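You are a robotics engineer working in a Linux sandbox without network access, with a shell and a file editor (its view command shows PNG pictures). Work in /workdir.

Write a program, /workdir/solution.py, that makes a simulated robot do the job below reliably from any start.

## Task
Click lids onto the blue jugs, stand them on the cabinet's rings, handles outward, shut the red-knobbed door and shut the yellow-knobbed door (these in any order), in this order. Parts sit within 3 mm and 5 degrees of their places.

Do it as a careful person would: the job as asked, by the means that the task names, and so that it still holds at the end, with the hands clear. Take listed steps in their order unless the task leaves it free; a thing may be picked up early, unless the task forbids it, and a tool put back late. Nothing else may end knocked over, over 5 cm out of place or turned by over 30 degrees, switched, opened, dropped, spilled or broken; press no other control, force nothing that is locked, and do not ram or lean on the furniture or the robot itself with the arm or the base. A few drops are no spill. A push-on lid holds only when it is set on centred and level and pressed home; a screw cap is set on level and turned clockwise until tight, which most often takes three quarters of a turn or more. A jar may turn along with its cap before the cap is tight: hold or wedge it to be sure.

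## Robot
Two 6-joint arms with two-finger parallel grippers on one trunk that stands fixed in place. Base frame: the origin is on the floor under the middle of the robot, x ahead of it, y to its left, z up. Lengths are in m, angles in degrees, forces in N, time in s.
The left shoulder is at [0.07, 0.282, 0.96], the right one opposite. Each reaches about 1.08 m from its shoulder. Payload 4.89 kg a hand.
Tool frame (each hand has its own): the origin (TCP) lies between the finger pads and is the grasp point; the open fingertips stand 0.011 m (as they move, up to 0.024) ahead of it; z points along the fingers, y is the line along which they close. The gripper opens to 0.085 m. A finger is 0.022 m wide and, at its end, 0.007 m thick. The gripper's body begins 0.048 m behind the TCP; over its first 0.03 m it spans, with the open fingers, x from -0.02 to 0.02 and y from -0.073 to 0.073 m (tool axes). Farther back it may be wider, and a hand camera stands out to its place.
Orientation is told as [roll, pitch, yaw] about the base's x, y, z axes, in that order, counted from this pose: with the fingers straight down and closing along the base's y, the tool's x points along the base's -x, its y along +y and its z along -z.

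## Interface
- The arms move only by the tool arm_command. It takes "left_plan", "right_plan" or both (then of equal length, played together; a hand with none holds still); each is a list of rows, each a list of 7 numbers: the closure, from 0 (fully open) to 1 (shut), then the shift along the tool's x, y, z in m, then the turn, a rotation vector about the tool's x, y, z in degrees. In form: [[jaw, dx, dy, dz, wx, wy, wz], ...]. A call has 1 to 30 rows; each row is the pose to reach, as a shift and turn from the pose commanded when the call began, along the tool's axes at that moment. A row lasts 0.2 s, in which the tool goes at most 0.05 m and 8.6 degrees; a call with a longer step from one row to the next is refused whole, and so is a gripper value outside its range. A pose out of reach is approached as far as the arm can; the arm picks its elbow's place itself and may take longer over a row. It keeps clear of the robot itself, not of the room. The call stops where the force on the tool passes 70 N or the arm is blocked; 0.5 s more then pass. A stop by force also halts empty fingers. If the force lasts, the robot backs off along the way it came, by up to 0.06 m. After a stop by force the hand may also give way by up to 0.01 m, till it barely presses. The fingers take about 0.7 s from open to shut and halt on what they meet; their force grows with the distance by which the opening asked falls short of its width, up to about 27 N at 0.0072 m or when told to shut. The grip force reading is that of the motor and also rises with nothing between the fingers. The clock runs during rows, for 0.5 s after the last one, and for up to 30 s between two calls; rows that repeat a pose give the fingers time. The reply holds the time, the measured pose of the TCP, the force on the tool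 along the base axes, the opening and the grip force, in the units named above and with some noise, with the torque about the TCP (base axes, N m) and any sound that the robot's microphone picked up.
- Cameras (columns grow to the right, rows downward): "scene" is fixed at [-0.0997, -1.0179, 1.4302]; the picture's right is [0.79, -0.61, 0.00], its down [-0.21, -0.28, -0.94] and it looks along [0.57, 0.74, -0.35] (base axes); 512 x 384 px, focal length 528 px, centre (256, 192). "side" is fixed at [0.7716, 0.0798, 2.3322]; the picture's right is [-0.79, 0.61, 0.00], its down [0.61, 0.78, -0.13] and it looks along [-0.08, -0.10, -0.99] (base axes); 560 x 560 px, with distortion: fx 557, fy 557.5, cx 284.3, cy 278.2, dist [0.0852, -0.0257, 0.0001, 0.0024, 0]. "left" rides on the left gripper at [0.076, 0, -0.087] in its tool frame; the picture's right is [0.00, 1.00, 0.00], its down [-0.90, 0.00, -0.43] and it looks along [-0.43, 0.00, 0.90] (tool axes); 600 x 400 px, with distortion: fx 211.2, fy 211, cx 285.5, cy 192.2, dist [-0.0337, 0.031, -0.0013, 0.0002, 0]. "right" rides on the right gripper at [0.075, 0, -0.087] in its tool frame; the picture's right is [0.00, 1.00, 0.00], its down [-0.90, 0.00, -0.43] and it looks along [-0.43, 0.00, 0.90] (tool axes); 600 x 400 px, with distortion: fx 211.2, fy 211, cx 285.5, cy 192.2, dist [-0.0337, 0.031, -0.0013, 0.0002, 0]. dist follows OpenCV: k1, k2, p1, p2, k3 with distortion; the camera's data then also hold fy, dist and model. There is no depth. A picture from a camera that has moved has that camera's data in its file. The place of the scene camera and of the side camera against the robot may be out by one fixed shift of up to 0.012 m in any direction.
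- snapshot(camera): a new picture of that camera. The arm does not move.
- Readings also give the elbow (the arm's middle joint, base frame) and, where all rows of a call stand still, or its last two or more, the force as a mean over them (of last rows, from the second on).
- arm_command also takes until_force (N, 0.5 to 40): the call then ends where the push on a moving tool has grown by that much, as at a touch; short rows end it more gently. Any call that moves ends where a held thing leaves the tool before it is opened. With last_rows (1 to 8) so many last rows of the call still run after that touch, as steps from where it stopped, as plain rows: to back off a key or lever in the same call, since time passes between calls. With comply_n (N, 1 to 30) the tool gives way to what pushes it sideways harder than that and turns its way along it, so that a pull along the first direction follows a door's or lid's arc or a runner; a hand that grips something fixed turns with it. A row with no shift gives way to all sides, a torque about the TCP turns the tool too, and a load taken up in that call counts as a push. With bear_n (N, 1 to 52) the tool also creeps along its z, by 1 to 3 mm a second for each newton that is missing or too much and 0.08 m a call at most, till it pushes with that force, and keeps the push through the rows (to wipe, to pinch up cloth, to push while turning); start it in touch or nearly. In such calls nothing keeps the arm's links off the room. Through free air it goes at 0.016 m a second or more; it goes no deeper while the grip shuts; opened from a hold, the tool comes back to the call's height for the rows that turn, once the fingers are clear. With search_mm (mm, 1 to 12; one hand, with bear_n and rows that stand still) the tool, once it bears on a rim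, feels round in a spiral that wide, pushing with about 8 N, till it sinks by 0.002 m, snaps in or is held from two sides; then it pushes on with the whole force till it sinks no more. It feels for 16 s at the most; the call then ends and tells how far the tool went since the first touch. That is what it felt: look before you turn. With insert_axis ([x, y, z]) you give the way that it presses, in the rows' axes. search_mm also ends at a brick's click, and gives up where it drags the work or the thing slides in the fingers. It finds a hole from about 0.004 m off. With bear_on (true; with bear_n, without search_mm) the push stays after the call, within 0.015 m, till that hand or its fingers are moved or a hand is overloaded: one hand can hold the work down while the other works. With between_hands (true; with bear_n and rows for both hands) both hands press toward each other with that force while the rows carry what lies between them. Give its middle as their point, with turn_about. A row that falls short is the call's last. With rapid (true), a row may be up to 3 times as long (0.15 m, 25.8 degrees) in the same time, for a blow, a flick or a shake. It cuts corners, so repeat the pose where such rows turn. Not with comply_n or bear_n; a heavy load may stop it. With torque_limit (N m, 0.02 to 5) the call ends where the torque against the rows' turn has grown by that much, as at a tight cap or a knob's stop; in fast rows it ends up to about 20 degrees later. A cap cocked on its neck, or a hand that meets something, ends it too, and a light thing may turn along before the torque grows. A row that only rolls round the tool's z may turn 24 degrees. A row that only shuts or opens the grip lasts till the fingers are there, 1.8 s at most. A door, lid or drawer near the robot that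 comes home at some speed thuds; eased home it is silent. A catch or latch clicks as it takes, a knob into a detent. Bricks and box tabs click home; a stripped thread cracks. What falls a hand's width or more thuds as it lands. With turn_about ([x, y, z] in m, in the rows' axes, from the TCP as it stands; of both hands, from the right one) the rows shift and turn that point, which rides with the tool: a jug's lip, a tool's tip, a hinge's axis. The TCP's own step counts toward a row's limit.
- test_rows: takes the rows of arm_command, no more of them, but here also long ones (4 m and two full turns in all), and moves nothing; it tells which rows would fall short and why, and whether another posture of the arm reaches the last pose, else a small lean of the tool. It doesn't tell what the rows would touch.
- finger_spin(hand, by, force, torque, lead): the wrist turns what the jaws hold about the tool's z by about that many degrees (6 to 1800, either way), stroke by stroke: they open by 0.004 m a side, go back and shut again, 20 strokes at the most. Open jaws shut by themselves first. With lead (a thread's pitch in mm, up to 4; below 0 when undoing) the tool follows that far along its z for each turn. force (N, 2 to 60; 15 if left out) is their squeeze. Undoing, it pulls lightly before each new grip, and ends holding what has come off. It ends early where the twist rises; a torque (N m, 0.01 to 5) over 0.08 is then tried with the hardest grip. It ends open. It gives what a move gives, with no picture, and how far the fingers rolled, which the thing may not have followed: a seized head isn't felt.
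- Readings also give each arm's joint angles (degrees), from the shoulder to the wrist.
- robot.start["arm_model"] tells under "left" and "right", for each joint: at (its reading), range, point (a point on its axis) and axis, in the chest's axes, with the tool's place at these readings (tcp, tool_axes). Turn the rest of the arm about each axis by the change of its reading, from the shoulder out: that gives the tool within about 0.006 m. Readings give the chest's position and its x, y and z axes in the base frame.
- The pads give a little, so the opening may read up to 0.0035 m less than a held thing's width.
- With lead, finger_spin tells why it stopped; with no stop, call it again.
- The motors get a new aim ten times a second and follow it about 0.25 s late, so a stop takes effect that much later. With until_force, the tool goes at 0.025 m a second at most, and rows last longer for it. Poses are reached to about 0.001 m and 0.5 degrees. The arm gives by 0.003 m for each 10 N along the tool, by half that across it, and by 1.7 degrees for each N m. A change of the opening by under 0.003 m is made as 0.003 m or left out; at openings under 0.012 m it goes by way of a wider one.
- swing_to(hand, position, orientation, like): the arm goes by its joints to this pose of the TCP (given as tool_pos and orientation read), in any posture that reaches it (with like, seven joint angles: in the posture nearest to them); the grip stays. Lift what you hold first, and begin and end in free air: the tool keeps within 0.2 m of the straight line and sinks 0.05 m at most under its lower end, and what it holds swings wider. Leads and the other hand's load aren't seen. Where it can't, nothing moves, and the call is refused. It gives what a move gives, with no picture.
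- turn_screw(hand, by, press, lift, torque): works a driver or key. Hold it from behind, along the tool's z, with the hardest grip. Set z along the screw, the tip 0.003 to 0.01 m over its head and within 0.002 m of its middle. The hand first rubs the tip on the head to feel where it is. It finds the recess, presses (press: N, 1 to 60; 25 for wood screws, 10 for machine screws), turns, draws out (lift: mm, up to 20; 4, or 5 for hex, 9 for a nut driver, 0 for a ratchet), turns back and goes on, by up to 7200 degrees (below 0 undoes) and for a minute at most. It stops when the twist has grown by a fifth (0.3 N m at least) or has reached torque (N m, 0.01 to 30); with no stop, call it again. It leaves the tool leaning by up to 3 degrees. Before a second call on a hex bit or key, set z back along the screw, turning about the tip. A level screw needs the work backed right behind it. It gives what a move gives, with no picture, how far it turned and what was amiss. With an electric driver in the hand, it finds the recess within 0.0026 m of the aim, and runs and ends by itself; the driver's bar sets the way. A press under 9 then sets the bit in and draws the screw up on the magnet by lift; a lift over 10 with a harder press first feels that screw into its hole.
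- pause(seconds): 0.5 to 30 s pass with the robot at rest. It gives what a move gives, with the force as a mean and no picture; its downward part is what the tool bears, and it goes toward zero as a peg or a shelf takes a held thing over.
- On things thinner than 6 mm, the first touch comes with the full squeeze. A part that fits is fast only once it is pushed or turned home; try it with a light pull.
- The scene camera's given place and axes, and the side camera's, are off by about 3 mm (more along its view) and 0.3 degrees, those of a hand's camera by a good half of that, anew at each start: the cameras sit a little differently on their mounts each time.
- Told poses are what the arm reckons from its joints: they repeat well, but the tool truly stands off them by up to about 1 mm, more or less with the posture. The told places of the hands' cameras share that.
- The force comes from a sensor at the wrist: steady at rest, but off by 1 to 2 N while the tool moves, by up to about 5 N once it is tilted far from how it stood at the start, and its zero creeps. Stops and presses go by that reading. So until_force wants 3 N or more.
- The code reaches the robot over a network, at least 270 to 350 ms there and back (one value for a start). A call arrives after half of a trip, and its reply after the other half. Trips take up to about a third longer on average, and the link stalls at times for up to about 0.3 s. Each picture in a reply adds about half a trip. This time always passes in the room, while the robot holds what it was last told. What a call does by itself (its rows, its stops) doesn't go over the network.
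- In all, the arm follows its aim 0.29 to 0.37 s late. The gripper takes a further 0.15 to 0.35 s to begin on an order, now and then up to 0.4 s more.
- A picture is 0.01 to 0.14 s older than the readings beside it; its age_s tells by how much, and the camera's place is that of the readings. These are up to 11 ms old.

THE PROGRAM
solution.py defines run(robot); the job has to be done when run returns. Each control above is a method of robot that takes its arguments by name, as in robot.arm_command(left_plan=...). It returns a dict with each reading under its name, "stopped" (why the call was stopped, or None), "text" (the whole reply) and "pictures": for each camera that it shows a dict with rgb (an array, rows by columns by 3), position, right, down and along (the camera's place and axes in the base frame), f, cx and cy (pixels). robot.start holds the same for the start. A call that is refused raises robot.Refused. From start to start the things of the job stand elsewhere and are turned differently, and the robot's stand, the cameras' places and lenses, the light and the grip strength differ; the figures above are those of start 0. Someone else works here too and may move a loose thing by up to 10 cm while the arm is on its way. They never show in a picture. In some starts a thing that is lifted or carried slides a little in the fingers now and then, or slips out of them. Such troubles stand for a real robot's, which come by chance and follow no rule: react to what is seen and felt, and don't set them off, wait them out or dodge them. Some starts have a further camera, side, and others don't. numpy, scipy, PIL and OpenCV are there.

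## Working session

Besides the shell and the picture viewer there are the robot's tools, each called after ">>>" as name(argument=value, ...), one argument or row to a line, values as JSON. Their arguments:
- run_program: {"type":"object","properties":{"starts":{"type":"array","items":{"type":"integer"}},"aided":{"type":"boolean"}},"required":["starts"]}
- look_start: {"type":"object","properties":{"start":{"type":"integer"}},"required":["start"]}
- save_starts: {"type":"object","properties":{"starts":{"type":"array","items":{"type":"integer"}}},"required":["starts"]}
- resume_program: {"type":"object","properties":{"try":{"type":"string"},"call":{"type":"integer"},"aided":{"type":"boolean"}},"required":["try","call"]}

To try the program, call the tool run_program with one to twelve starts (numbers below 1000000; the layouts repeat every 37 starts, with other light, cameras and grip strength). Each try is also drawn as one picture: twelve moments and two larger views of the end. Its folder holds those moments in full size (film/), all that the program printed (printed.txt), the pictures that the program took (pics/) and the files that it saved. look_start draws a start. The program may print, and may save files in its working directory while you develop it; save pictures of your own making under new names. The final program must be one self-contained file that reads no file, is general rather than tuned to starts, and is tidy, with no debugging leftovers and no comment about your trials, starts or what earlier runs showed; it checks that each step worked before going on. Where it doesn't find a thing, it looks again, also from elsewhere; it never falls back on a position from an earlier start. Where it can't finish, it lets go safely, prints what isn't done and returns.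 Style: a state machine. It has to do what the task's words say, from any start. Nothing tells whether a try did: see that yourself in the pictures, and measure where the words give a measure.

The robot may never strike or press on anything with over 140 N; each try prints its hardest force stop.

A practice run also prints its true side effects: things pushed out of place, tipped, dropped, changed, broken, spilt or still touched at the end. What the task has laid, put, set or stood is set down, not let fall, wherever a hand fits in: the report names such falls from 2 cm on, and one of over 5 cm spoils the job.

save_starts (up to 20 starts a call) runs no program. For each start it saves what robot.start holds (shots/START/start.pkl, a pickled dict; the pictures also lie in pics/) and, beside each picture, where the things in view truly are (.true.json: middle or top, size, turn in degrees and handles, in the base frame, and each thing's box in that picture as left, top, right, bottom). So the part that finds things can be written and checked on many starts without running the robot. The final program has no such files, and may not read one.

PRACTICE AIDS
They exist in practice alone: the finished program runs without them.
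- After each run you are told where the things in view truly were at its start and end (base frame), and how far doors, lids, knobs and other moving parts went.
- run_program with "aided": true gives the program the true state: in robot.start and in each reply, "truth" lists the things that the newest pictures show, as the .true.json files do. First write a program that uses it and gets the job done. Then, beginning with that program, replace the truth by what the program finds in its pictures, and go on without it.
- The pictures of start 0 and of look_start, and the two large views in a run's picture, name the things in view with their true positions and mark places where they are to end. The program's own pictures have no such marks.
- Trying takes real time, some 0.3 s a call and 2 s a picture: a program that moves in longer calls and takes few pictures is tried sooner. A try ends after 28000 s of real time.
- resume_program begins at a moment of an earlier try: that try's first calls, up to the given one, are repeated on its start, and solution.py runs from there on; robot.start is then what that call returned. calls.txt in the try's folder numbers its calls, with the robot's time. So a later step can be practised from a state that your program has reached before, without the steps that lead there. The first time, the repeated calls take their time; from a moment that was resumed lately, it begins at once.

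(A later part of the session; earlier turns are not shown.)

```bash
cd /workdir/dev; ls -la; wc -l p[1-7]_*.py; cat dev.sh mk.sh; cat devlog.py
```

```text
total 9248
drwxr-xr-x 2 agent agent    4096 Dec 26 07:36 .
drwxr-xr-x 8 agent agent    4096 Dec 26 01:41 ..
-rw-r--r-- 1 agent agent   10158 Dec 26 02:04 aided1.py
-rw-r--r-- 1 agent agent    3441 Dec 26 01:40 base.py
-rw-r--r-- 1 agent agent     998 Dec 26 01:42 cam.py
-rw-r--r-- 1 agent agent    2875 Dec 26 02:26 collect.py
-rw-r--r-- 1 agent agent     339 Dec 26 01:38 common.py
-rw-r--r-- 1 agent agent    1720 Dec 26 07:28 cover.py
-rwxr-xr-x 1 agent agent      59 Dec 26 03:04 dev.sh
-rw-r--r-- 1 agent agent    6462 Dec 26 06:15 devlog.py
-rw-r--r-- 1 agent agent     259 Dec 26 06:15 ed.py
-rw-r--r-- 1 agent agent    1774 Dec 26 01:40 exp1.py
-rw-r--r-- 1 agent agent    2151 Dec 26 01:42 exp2.py
-rw-r--r-- 1 agent agent    2045 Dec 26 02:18 exp3.py
-rw-r--r-- 1 agent agent    1438 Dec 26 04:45 exp4.py
-rw-r--r-- 1 agent agent    1502 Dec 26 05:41 exp5.py
-rw-r--r-- 1 agent agent     917 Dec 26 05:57 exp6.py
-rw-r--r-- 1 agent agent    1832 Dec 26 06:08 exp7.py
-rw-r--r-- 1 agent agent     155 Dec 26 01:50 lib.py
-rw-r--r-- 1 agent agent 3041556 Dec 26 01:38 m_scene.png
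-rw-r--r-- 1 agent agent 4738497 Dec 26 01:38 m_side.png
-rwxr-xr-x 1 agent agent     105 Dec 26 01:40 mk.sh
-rw-r--r-- 1 agent agent    2482 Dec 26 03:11 o1.txt
-rw-r--r-- 1 agent agent    2331 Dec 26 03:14 o2.txt
-rw-r--r-- 1 agent agent    1709 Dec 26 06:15 offplan.py
-rw-r--r-- 1 agent agent    5680 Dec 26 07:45 p1_geometry.py
-rw-r--r-- 1 agent agent   20016 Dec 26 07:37 p2_world.py
-rw-r--r-- 1 agent agent   21908 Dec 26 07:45 p3_plans.py
-rw-r--r-- 1 agent agent    4971 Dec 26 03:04 p4_hands.py
-rw-r--r-- 1 agent agent   13599 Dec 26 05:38 p5_vision.py
-rw-r--r-- 1 agent agent   15803 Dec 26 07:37 p6_things.py
-rw-r--r-- 1 agent agent   19774 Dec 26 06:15 p7_job.py
-rw-r--r-- 1 agent agent     543 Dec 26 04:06 pics.py
-rw-r--r-- 1 agent agent     897 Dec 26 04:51 q.py
-rw-r--r-- 1 agent agent    3031 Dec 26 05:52 q10.py
-rw-r--r-- 1 agent agent    2533 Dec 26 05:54 q11.py
-rw-r--r-- 1 agent agent    1463 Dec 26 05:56 q12.py
-rw-r--r-- 1 agent agent     494 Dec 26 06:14 q13.py
-rw-r--r-- 1 agent agent    1183 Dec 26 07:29 q14.py
-rw-r--r-- 1 agent agent     947 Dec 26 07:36 q15.py
-rw-r--r-- 1 agent agent     882 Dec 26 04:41 q2.py
-rw-r--r-- 1 agent agent    3617 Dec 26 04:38 q3.py
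-rw-r--r-- 1 agent agent    1057 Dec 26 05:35 q4.py
-rw-r--r-- 1 agent agent    1136 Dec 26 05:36 q5.py
-rw-r--r-- 1 agent agent    1397 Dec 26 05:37 q6.py
-rw-r--r-- 1 agent agent    1409 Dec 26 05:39 q7.py
-rw-r--r-- 1 agent agent    2049 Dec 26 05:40 q8.py
-rw-r--r-- 1 agent agent     499 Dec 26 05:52 q9.py
-rw-r--r-- 1 agent agent    1087 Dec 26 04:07 rlib.py
-rw-r--r-- 1 agent agent     414 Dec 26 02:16 show.py
-rw-r--r-- 1 agent agent    1790 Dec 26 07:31 stock.py
-rw-r--r-- 1 agent agent    1731 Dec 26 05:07 summ.py
-rw-r--r-- 1 agent agent  960365 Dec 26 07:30 t.png
-rw-r--r-- 1 agent agent  397034 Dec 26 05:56 t1.png
-rw-r--r-- 1 agent agent    1095 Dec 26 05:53 truth.py
-rw-r--r-- 1 agent agent     546 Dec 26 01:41 view.py
-rw-r--r-- 1 agent agent    2292 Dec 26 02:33 vlib.py
-rw-r--r-- 1 agent agent     750 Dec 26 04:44 zoom.py
   165 p1_geometry.py
   432 p2_world.py
   401 p3_plans.py
   115 p4_hands.py
   258 p5_vision.py
   282 p6_things.py
   423 p7_job.py
  2076 total
#!/bin/bash
cd /workdir/dev; ./mk.sh p[1-7]_*.py devlog.py
#!/bin/bash
cd /workdir/dev; cat "$@" > /workdir/solution.py; python3 -m py_compile /workdir/solution.py


# ---- DEV LOGGING
import pickle, time, sys, traceback, copy
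np.set_printoptions(precision=1, suppress=True, linewidth=200)
LOG = open('log.txt', 'w'); REC = []; CALLS = [0]; JOB = [None]; T0 = time.time()
def log(*a): print(*a, file=LOG, flush=True)
def short(t): return 'touch' if t and 'as much as was asked' in t else t
class Proxy:
    def __init__(s, robot): s.r = robot; s.start = robot.start; s.Refused = robot.Refused; s.truth = None; s.time = 0
    def arm_command(s, **k):
        rep = s.r.arm_command(**k); CALLS[0] += 1; s.time = rep['time']
        side = 'left' if 'left_plan' in k else 'right'
        h = [l for l in rep['text'].splitlines() if l.startswith('heard')]
        if rep['stopped'] or h: log('      #%d %s stop=%r F=%s w=%.4f %s' % (CALLS[0], side[0], short(rep["stopped"]), np.array(rep[side + '_ft_force']), rep[side + '_gripper_width'], h), np.array(rep[side + '_tool_pos']) * 1000 if short(rep['stopped']) not in (None, 'touch') else '')
        return rep
    def snapshot(s, **k):
        rep = s.r.snapshot(**k); CALLS[0] += 1; s.truth = rep.get('truth'); s.pic = dict(rep['pictures'][k['camera']]); s.pic.pop('rgb'); return rep
def plain(t): return dict(kind=type(t).__name__, pose=t.pose.copy(), tab=getattr(t, 'tab', None), clicked=getattr(t, 'clicked', None), id=id(t))
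_look = Hand.look
def look(hand):
    v = _look(hand); v.n = CALLS[0]; v.truth = hand.robot.truth; S = JOB[0].scene
    REC.append(dict(n=v.n, pic=hand.robot.pic, side=hand.side, tool=hand.pose, width=hand.width, mount=hand.mount.copy(), truth=v.truth, state=JOB[0].now,
                    cabinet=S.cabinet, doors=dict(S.doors), things=[plain(t) for t in S.jugs + S.lids], load=id(hand.load), thing=id(JOB[0].move.thing) if JOB[0].move else None,
                    kind=JOB[0].move.grasp.kind if JOB[0].move else None))
    pickle.dump(REC, open('dump.pkl', 'wb'))
    return v
Hand.look = look
def err(thing, T, pose=None):
    if not T: return ''
    pose = thing.pose if pose is None else pose
    isjug = isinstance(thing, Jug); c = apply(pose, [0.0178, 0, 0.0735] if isjug else [0, 0, 0.023])
    C = [t for t in T if t['name'] == ('small blue jug' if isjug else 'blue lid')]
    if not C: return 'not in truth'
    t = min(C, key=lambda t: np.linalg.norm(t['centre'] - c))
    return 'err %s %s dyaw %.0f tilt %s/%.0f' % (((c - t['centre']) * 1000), ((apply(pose, [0.0805, 0, 0.093]) - t['handles'][0]) * 1000) if isjug else '',
        wrap(2 * (heading_of(pose[:3, 1]) - t['yaw'])) / 2, t['tilt'], tilt_of(pose))
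_locate = Job.locate
def locate(s, thing, views):
    before = thing.pose; scr = s.scene.screens((thing,)); f = fit_again(views, thing, scr); g = fit_resting(views[-1:], replace(thing, pose=f.pose), scr, NARROW)
    log('    locate #%d %s n%d sup %.2f/%.2f cnt %d moved %s %.1fdeg' % (views[-1].n, type(thing).__name__, len(views), f.support, g.support, g.count, (f.pose - before)[:3, 3] * 1000, gap(f.pose, before)[1]), err(thing, views[-1].truth, f.pose))
    _locate(s, thing, views)
Job.locate = locate
_fit_held = fit_held
def fit_held(view, thing, screens):
    f = _fit_held(view, thing, screens)
    log('    held #%d %s sup %.2f cnt %d w %.4f moved %s %.1fdeg' % (view.n, type(thing).__name__, f.support, f.count, view.hand.width, (f.pose - thing.pose)[:3, 3] * 1000, gap(f.pose, thing.pose)[1]), err(thing, view.truth, f.pose))
    return f
_ring = ring_as_seen
def ring_as_seen(view, scene, ring):
    r = _ring(view, scene, ring); log('    ring seen off', (inverse(ring) @ r)[:3, 3] * 1000); return r
_foot = foot_offset
def foot_offset(view, ring):
    r = _foot(view, ring); T = [t for t in view.truth or [] if t['name'] == 'blue lid']
    log('    foot #%d' % view.n, None if r is None else r * 1000, 'true', min([apply(inverse(ring), t['centre'])[:2] * 1000 for t in T], key=np.linalg.norm) if T else ''); return r
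_on = Job.on_ring
def on_ring(s, jug):
    o = inverse(s.scene.nearest_ring(jug)) @ jug.pose; r = _on(s, jug); log('    off ring', o[:3, 3] * 1000, '%.1fdeg' % heading_of(o[:3, 0]), r); return r
Job.on_ring = on_ring
_door = door_angle
def door_angle(views, scene, colour):
    r = _door(views, scene, colour); log('    door', colour, r, [t['now'] for t in (views[-1].truth or []) if colour in t['name'] and 'now' in t] if views else ''); return r
_lower = Job.lower
def lower(s, pose):
    r = _lower(s, pose); log('    lowered to %.1f' % (r * 1000)); return r
Job.lower = lower
_feel = Hand.feel
def feel(h, goal, force, step=0.005):
    r = _feel(h, goal, force, step)
    if r > 0.002: log('    feel left %.1f' % (r * 1000))
    return r
Hand.feel = feel
_stock = take_stock
def take_stock(views, scene, remembered):
    _stock(views, scene, remembered); T = [t for v in views for t in (v.truth or [])]
    log('  stock from %d views; doors %s cabinet %s %.1f' % (len(views), scene.doors, scene.cabinet[:3, 3] * 1000, heading_of(scene.cabinet[:3, 0])), [(t['pivot'], t['now']) for t in {t['name']: t for t in T if 'door' in t['name']}.values()])
    for t in scene.jugs + scene.lids: log('    ', type(t).__name__, scene.local(t.pose[:3, 3]) * 1000, 'kept' * (t in remembered), getattr(t, 'tab', ''), getattr(t, 'clicked', ''), err(t, T))
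def desc(S, m):
    t = m.target; l = S.local(t[:3, 3]); tool = m.thing.pose @ m.grasp.tool; f = S.local(m.thing.pose[:3, 3])
    return '%s %s %s %.0f>%.0f (%.2f,%.2f)>(%.2f,%.2f) %s c%.1f' % (m.hand.side, type(m.thing).__name__, m.grasp.kind, 180 - tilt_of(tool), 180 - tilt_of(t @ m.grasp.tool), f[0], f[1], l[0], l[1], 'lie' * int(tilt_of(t) > 30), m.cost)
def wrap_state(name):
    f = getattr(Job, name)
    def g(s):
        s.now = name; log('%s #%d t=%.0f real=%.0f' % (name.upper() if name == 'approach' else ' ' + name, CALLS[0], s.hands[0].robot.time, time.time() - T0), desc(s.scene, s.move) if name == 'approach' else '')
        if time.time() - T0 > CAP and name != 'finish': log('TIME CAP'); return s.finish
        try: return f(s)
        except Trouble as e: log('TROUBLE', name, e); raise
    g.__name__ = name; setattr(Job, name, g)
for _n in 'find_cabinet survey choose approach take carry set_down seat_lid press_lid shelve centre inspect shut_door recover finish'.split(): wrap_state(_n)
CAP = 1500; Job.MOST_TROUBLES = 9
def run(robot):
    JOB[0] = Job(Proxy(robot))
    try: JOB[0].run()
    except Exception: log('CRASH', traceback.format_exc()); raise
    log('END', dict(JOB[0].tries), 'real=%.0f' % (time.time() - T0))
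```

```bash
cd /workdir/dev; cat p7_job.py
```

```text
# ------------------------------------------------------------------------------- the state machine


class Job:
    """Each state is a method that returns the next state; any Trouble leads to recover."""

    MOST_TROUBLES = 16
    MOST_MOVES = 36
    MOST_STUCK = 7
    SEEN = 0.33  # the least support of a fit that counts as seeing the thing
    GONE = 0.25
    AJAR = 6.0
    CENTRED = 0.0013
    AREAS = ((0.08, -0.11), (0.30, 0.05), (0.45, -0.05), (0.6, 0.03))
    SEAT_OFFSETS = np.r_[np.zeros((1, 3)), circle(0.0016, 0.0, 6)[[0, 3, 1, 4, 2, 5]]]

    def __init__(self, robot):
        readings = dict(robot.start)
        chest = shift(*readings['chest position'])
        chest[:3, :3] = np.transpose(readings['chest axes'])
        self.hands = [Hand(robot, side, readings, chest) for side in ('left', 'right')]
        self.scene = Scene()
        self.planner = Planner(self.scene, self.hands, trunk_solids(chest, [hand.kinematics for hand in self.hands]))
        self.move = None
        self.calibrated = False
        self.shut = set()
        self.tries = Counter()

    def run(self):
        state = self.find_cabinet
        while state is not None:
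            try:
                state = state()
            except Trouble as trouble:
                print(f'{state.__name__}: {trouble}')
                self.tries['trouble'] += 1
                state = self.recover if self.tries['trouble'] < self.MOST_TROUBLES else self.finish

    # ----- steps that several states share

    def reach(self, hand, goal):
        """Parks the other hand and takes this one to the goal; False if there is no way to it."""
        for other in self.hands:
            if other is not hand and gap(other.pose, other.park)[0] > 0.01:
                if not other.follow(self.planner.route(other, other.park)):
                    raise Trouble(f'the {other.side} arm has no way out')
        return hand.follow(self.planner.route(hand, goal))

    def travel(self, hand, goal):
        if not self.reach(hand, goal):
            raise Trouble(f'there is no way for the {hand.side} arm')

    def look(self, hand):
        """A new view, in which the things that are not being handled have to be where they were."""
        view = hand.look()
        handled = () if self.move is None else (self.move.thing, self.move.onto)
        arms = [solid for other in self.hands if other is not hand for solid in other.kinematics.solids(other.pose)]
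        for thing in self.scene.lids + [jug for jug in self.scene.jugs if not jug.placed]:
            near = np.linalg.norm(thing.middle - view.camera[:3, 3]) < 0.5
            if thing not in handled and near and view.sees(thing.middle + circle(0.02, 0.0, 4)).all():
                found = fit_resting([view], thing, self.scene.screens((thing,)) + arms, NEAR)
                if found.count > 50 and found.support < self.GONE:
                    thing.missed = True
                    raise Trouble(f'a {thing.name} nearby has left its place')
        return view

    def look_from(self, hand, poses):
        """The view from the first of the poses that the hand gets to, in a list; empty if it gets to none."""
        return [self.look(hand)] if any(self.reach(hand, pose) for pose in poses[:4]) else []

    def locate(self, thing, views):
        """Measures where a resting thing is; the newest view has to show it."""
        screens = self.scene.screens((thing,))
        before, thing.pose = thing.pose, fit_again(views, thing, screens).pose
        if fit_resting(views[-1:], thing, screens, NARROW).support < self.SEEN:
            thing.pose, thing.missed = before, True
            raise Trouble(f'a {thing.name} is not where it was')

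    def read_doors(self, views):
        for colour in DOOR_SIDE:
            angle = door_angle(views, self.scene, colour)
            if angle is not None and (angle > self.AJAR or colour not in self.shut):
                self.scene.doors[colour] = angle
                self.shut.discard(colour)

    def check_hold(self):
        """Measures how the load lies in the fingers; returns the view."""
        hand, thing = self.move.hand, self.move.thing
        if hand.width < self.move.grasp.width - 0.006:
            raise Trouble('the fingers are empty')
        view = self.look(hand)
        found = fit_held(view, thing, self.scene.screens((thing,)))
        if found.support < self.SEEN:
            raise Trouble('the load is not seen in the fingers')
        thing.pose, hand.held = found.pose, inverse(hand.pose) @ found.pose
        return view

    def true_grasp(self):
        return replace(self.move.grasp, tool=inverse(self.move.hand.held))

    def lower(self, pose):
        """Lets the load down toward a pose until it is borne; returns how far above the pose that is."""
        hand = self.move.hand
        hand.go(hand.holding(shift(z=0.012) @ pose), 0.08, tolerance=0.0006)
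        hand.feel(hand.holding(shift(z=-0.007) @ pose), 3.5, 0.0012)
        return hand.load.pose[2, 3] - pose[2, 3]

    def let_go(self):
        """Opens the fingers and draws the hand back."""
        hand = self.move.hand
        hand.load = None
        hand.grip(self.move.grasp.opening)
        hand.go(hand.aim @ shift(z=-Planner.WAY_IN), 0.1)

    def on_ring(self, jug):
        """Whether a jug is to be left as it stands: squarely on a ring, or near it after many tries."""
        off = inverse(self.scene.nearest_ring(jug)) @ jug.pose
        distance, angle = np.hypot(*off[:2, 3]), abs(heading_of(off[:3, 0]))
        if distance < 0.004 and angle < 4.5:
            return True
        if jug.failures['ring'] < 3 or distance > 0.012 or angle > 15.0:
            return False
        print(f'A jug seems to stand {1000 * distance:.0f} mm and {angle:.0f} degrees off its place.')
        return True

    # ----- states

    def find_cabinet(self):
        for heading, lean in ((-15.0, 28.0), (15.0, 20.0), (-45.0, 20.0), (-15.0, 40.0)):
            views = []
            for hand in self.hands:
                hand.grip(0.0)
                views += self.look_from(hand, [hand_pose((0.52, 0.24 * hand.outward, 1.2), heading * hand.outward, lean)])
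            self.scene.cabinet = find_cabinet(views) if views else None
            if self.scene.cabinet is not None:
                self.read_doors(views)
                return self.survey
        return self.finish

    def survey(self):
        """Looks over the table from above, from further sides as long as a jug or a lid is missing."""
        scene, views = self.scene, []
        remembered = scene.jugs + scene.lids
        scene.jugs, scene.lids, scene.surveyed = [], [], False
        rings = np.concatenate([apply(scene.ring(index), circle(0.045, 0.0, 6)) for index in range(JUG_COUNT)])
        inward = heading_of(scene.cabinet[:3, 1])
        for swing, tilt, spread in ((0.0, 34.0, 1.0), (60.0, 20.0, 1.15), (-60.0, 45.0, 0.85)):
            for hand in self.hands:
                hand.grip(0.0)
                sights = [] if self.calibrated else [(rings, 0.47, 64.0, inward), (rings, 0.42, 34.0, 70.0),
                                                     (rings, 0.42, 34.0, -70.0)]
                for x, y in self.AREAS:
                    area = np.r_[circle(0.07, 0.02, 6), circle(0.07, 0.1, 6)] + (-hand.outward * spread * x, y, 0.0)
                    sights.append((apply(scene.cabinet, area), 0.43, tilt, inward + swing))
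                for sight in sights:
                    views += self.look_from(hand, self.planner.viewpoints(hand, *sight))
            if not self.calibrated:
                self.calibrated = calibrate(views, scene, self.hands).support > self.SEEN
            self.read_doors(views)
            take_stock(views, scene, remembered)
            if len(scene.jugs) >= JUG_COUNT and len(scene.lids) >= sum(not jug.clicked for jug in scene.jugs):
                break
        scene.surveyed = True
        return self.choose

    def choose(self):
        if sum(jug.placed for jug in self.scene.jugs) == JUG_COUNT:
            return self.inspect
        self.tries['move'] += 1
        if self.tries['move'] > self.MOST_MOVES:
            return self.finish
        self.move = self.planner.next_move()
        if self.move is None:
            self.tries['stuck'] += 1
            if self.tries['stuck'] > self.MOST_STUCK:
                return self.finish
            if self.tries['stuck'] % 3 != 1:
                self.move = self.planner.clearing_move()
        if self.move is None:
            raise Trouble('no move is left that would help')
        return self.approach

    def approach(self):
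        """Finds the thing anew, from above and then from where the fingers start in."""
        hand, thing, grasp = self.move.hand, self.move.thing, self.move.grasp
        back = grasp.tool @ shift(z=-Planner.WAY_IN)
        hand.grip(grasp.opening)
        views = self.look_from(hand, self.planner.viewpoints(
            hand, thing.middle + circle(0.045, 0.0, 8), 0.27, 14.0, near=thing.pose @ back, without=(thing,)))
        if views:
            self.locate(thing, views)
        self.travel(hand, thing.pose @ back)
        self.locate(thing, views + [self.look(hand)])
        hand.go(thing.pose @ back, 0.1)
        return self.take

    def take(self):
        hand, thing, grasp = self.move.hand, self.move.thing, self.move.grasp
        expected = thing.pose
        if hand.feel(expected @ grasp.tool, 6.0) > 0.008:
            raise Trouble('the fingers met something on their way in')
        self.locate(thing, [self.look(hand)])
        if gap(thing.pose, expected)[0] > 0.006:
            raise Trouble('the thing has moved from between the fingers')
        thing.pose = expected
        hand.grip(0.0)
        if grasp.kind == 'tab' and hand.width > (TAB_WIDTH + TAB_LENGTH) / 2:
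            self.let_go()
            thing.turn_tab(90.0)
            return self.choose
        if abs(hand.width - grasp.width) > 0.006:
            raise Trouble('the fingers did not close on the thing')
        hand.load, hand.held = thing, inverse(hand.pose) @ expected
        thing.left.append(expected)
        for pose in self.planner.way_out(expected):
            hand.go(hand.holding(pose), 0.07)
        self.check_hold()
        return self.carry

    def carry(self):
        hand, thing, target, onto = self.move.hand, self.move.thing, self.move.target, self.move.onto
        self.travel(hand, hand.holding(self.planner.way_out(target)[-1]))
        self.check_hold()
        if self.planner.prices(hand, thing, [self.true_grasp()], target, (onto,))[0, 0] == np.inf:
            raise Trouble('the load has swung too far in the fingers')
        if onto is not None:
            self.tries['seat'] = 0
            return self.seat_lid
        return self.shelve if self.scene.inside(target[:3, 3]) else self.set_down

    def set_down(self):
        hand, thing = self.move.hand, self.move.thing
        self.lower(self.move.target)
        self.let_go()
        thing.pose = self.move.target
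        self.locate(thing, [self.look(hand)])
        return self.choose

    def seat_lid(self):
        """Finds the jug's mouth past the lid and lets the lid down into it, a little aside where it meets the rim."""
        hand, jug, heading = self.move.hand, self.move.onto, heading_of(self.move.target[:3, 0])
        self.tries['seat'] += 1
        if self.tries['seat'] > 3:
            jug.failures[hand, 'seat'] += 1
            raise Trouble('the lid does not go onto the jug')

        def over_seat(height, aside=(0.0, 0.0, 0.0)):
            return hand.holding(standing(*jug.pose[:3, 3] + (LID_SEAT + height) * Z, heading) @ shift(*aside))

        mouth_points = apply(jug.pose, circle(JUG_RIM_RADIUS, JUG_HEIGHT, 16))
        views = self.look_from(hand, self.planner.past_load(self.check_hold(), mouth_points))
        if views:
            self.locate(jug, views)
        self.travel(hand, over_seat(Planner.SEAT_LIFT))
        self.locate(jug, views + [self.check_hold()])
        if not self.scene.steady(jug):
            raise Trouble('the jug stands too near an edge')
        for aside in self.SEAT_OFFSETS:
            hand.go(over_seat(0.026, aside), 0.05, tolerance=0.0007)
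            if hand.feel(over_seat(-0.004, aside), 4.0, 0.0015) < 0.015:
                return self.press_lid
        hand.go(over_seat(Planner.SEAT_LIFT), 0.06)
        return self.seat_lid

    def press_lid(self):
        """Presses the lid home; without a snap, a lift tells whether it holds."""
        hand, lid, jug = self.move.hand, self.move.thing, self.move.onto
        snapped = hand.press_down('snap', 36.0)
        seated = hand.aim
        lidded = replace(jug, tab=wrap(heading_of(lid.pose[:3, 0]) - heading_of(jug.pose[:3, 0])))
        if not snapped:
            hand.go(shift(z=Planner.SEAT_LIFT) @ seated, 0.06)
            views, screens = [self.look(hand)], self.scene.screens((jug,))
            lifted = replace(lidded, pose=shift(z=Planner.SEAT_LIFT) @ jug.pose)
            if fit_resting(views, jug, screens).support > fit_resting(views, lifted, screens).support:
                return self.seat_lid
            hand.feel(seated, 4.0, 0.002)
        jug.tab, jug.clicked = lidded.tab, True
        self.scene.lids.remove(lid)
        self.let_go()
        self.locate(jug, [self.look(hand)])
        return self.choose

    def shelve(self):
        """Takes the jug into the cabinet and stands it on its ring as the camera sees that."""
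        hand, ring = self.move.hand, self.move.target
        raised, outside = self.planner.way_out(ring)
        hand.go(hand.holding(outside), 0.08)
        if hand.feel(hand.holding(raised), 6.0) > 0.008:
            raise Trouble('the jug met something on its way into the cabinet')
        if self.lower(ring_as_seen(self.check_hold(), self.scene, ring)) > 0.008:
            raise Trouble('the jug does not come down onto its ring')
        hand.load = None
        self.tries['slide'] = 0
        return self.centre

    def centre(self):
        """Frees the jug to see how its foot stands in the ring, and slides it until it is in the middle."""
        hand, jug = self.move.hand, self.move.thing
        hand.grip(self.move.grasp.opening)
        view = self.look(hand)
        ring = ring_as_seen(view, self.scene, self.move.target)
        offset = foot_offset(view, ring)
        if offset is not None and np.hypot(*offset) > self.CENTRED and self.tries['slide'] < 5:
            self.tries['slide'] += 1
            hand.grip(0.0)
            hand.feel(shift(*-ring[:3, :2] @ offset) @ hand.aim, 8.0, 0.001)
            return self.centre
        self.let_go()
        jug.pose = ring
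        self.locate(jug, [self.look(hand)])
        if offset is not None and gap(jug.pose, ring)[0] < 0.007:
            jug.pose[:3, 3] = apply(ring, (*offset, 0.0))
        jug.failures['ring'] += 1
        jug.placed = self.on_ring(jug)
        return self.choose

    def inspect(self):
        """Makes sure from above, before the doors are shut, that every jug stands on its ring."""
        scene, views = self.scene, []
        self.move = None
        tops = np.concatenate([apply(jug.pose, [(r, 0.0, JUG_HEIGHT) for r in (-0.04, 0.08)]) for jug in scene.jugs])
        for hand in self.hands:
            hand.grip(0.0)
            views += self.look_from(hand, self.planner.viewpoints(hand, tops, 0.28, 0.0, without=scene.jugs))
        for jug in scene.jugs if views else ():
            self.locate(jug, views)
            jug.placed = self.on_ring(jug)
        return self.shut_door if all(jug.placed for jug in scene.jugs) else self.choose

    def shut_door(self):
        """Eases the next door shut with the fingertips, until they feel it home."""
        scene = self.scene
        colour = next((colour for colour in DOOR_SIDE if colour not in self.shut), None)
        if colour is None:
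            return self.finish
        for hand, poses in self.planner.door_sweeps(colour)[:6]:
            hand.grip(0.0)
            if self.reach(hand, shift(z=0.06) @ poses[0]):
                break
        else:
            raise Trouble(f'the {colour}-knobbed door is out of reach')
        if hand.feel(poses[0], 5.0) > 0.008:
            raise Trouble(f'the fingers met something beside the {colour}-knobbed door')
        outward = scene.door_frame(colour, 0.0)[:3, 1]
        if not hand.send(poses[1:], until_force=12.0):
            hand.feel(shift(*-0.014 * outward) @ poses[-1], 5.0, 0.0015)
        fingers = finger_spheres(0.0)
        ajar = clearance_of(apply(hand.pose[None], fingers[:, :3]), fingers[:, 3], scene.door_solids(colour, 0.0))[0]
        hand.go(shift(*0.02 * outward) @ hand.aim, 0.06)
        hand.go(shift(z=0.06) @ hand.aim, 0.1)
        if ajar > 0.004:
            raise Trouble(f'the {colour}-knobbed door did not go home')
        scene.doors[colour] = 0.0
        knob = apply(scene.door_frame(colour), KNOB) + circle(0.02, 0.0, 4)
        self.shut.add(colour)
        self.read_doors(self.look_from(hand, self.planner.viewpoints(
            hand, knob, 0.27, 28.0, heading_of(scene.cabinet[:3, 1]), hand.aim, (colour,))))
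        if colour not in self.shut:
            raise Trouble(f'the {colour}-knobbed door has come open again')
        return self.shut_door

    def free_hands(self):
        """Sets down what a hand still holds and takes both hands out of the work."""
        for hand in self.hands:
            if hand.load is not None and hand.width > self.move.grasp.width - 0.006:
                self.back_off(hand)
                refuge = self.planner.refuge(hand, self.true_grasp())
                if refuge is None:
                    hand.feel(shift(z=-0.3) @ hand.aim, 4.0)
                else:
                    *inner, outer = self.planner.way_out(refuge.target)
                    self.travel(hand, hand.holding(outer))
                    for pose in inner:
                        hand.feel(hand.holding(pose), 6.0)
                    self.lower(refuge.target)
                    hand.load.pose = refuge.target
                hand.load.missed = refuge is None
                self.let_go()
            elif hand.load is not None:
                hand.load.missed, hand.load = True, None
            if self.move is not None and self.move.hand is hand:
                hand.grip(self.move.grasp.opening)
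            self.back_off(hand)
        self.travel(self.hands[0], self.hands[0].park)

    def back_off(self, hand):
        for _ in range(4):
            pose = self.planner.way_back(hand)
            if pose is None:
                break
            hand.feel(pose, 10.0)

    def recover(self):
        if self.scene.cabinet is None:
            return self.find_cabinet
        if self.move is not None:
            self.move.thing.failures[self.move.hand, self.move.grasp.kind] += 1
        self.free_hands()
        self.move = None
        return self.survey

    def finish(self):
        """Leaves the hands empty and clear, and tells what is not done."""
        try:
            if self.scene.cabinet is not None:
                self.free_hands()
        except Trouble as trouble:
            print(f'the hands are not clear: {trouble}')
        jugs = self.scene.jugs
        for count, what in ((sum(jug.clicked for jug in jugs), 'without a lid'),
                            (sum(jug.placed for jug in jugs), 'not on a ring')):
            if count < JUG_COUNT:
                print(f'Not done: {JUG_COUNT - count} of {JUG_COUNT} jugs {what}.')
        for colour in DOOR_SIDE:
            if colour not in self.shut:
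                print(f'Not done: the {colour}-knobbed door is not shut.')


def run(robot):
    Job(robot).run()
```

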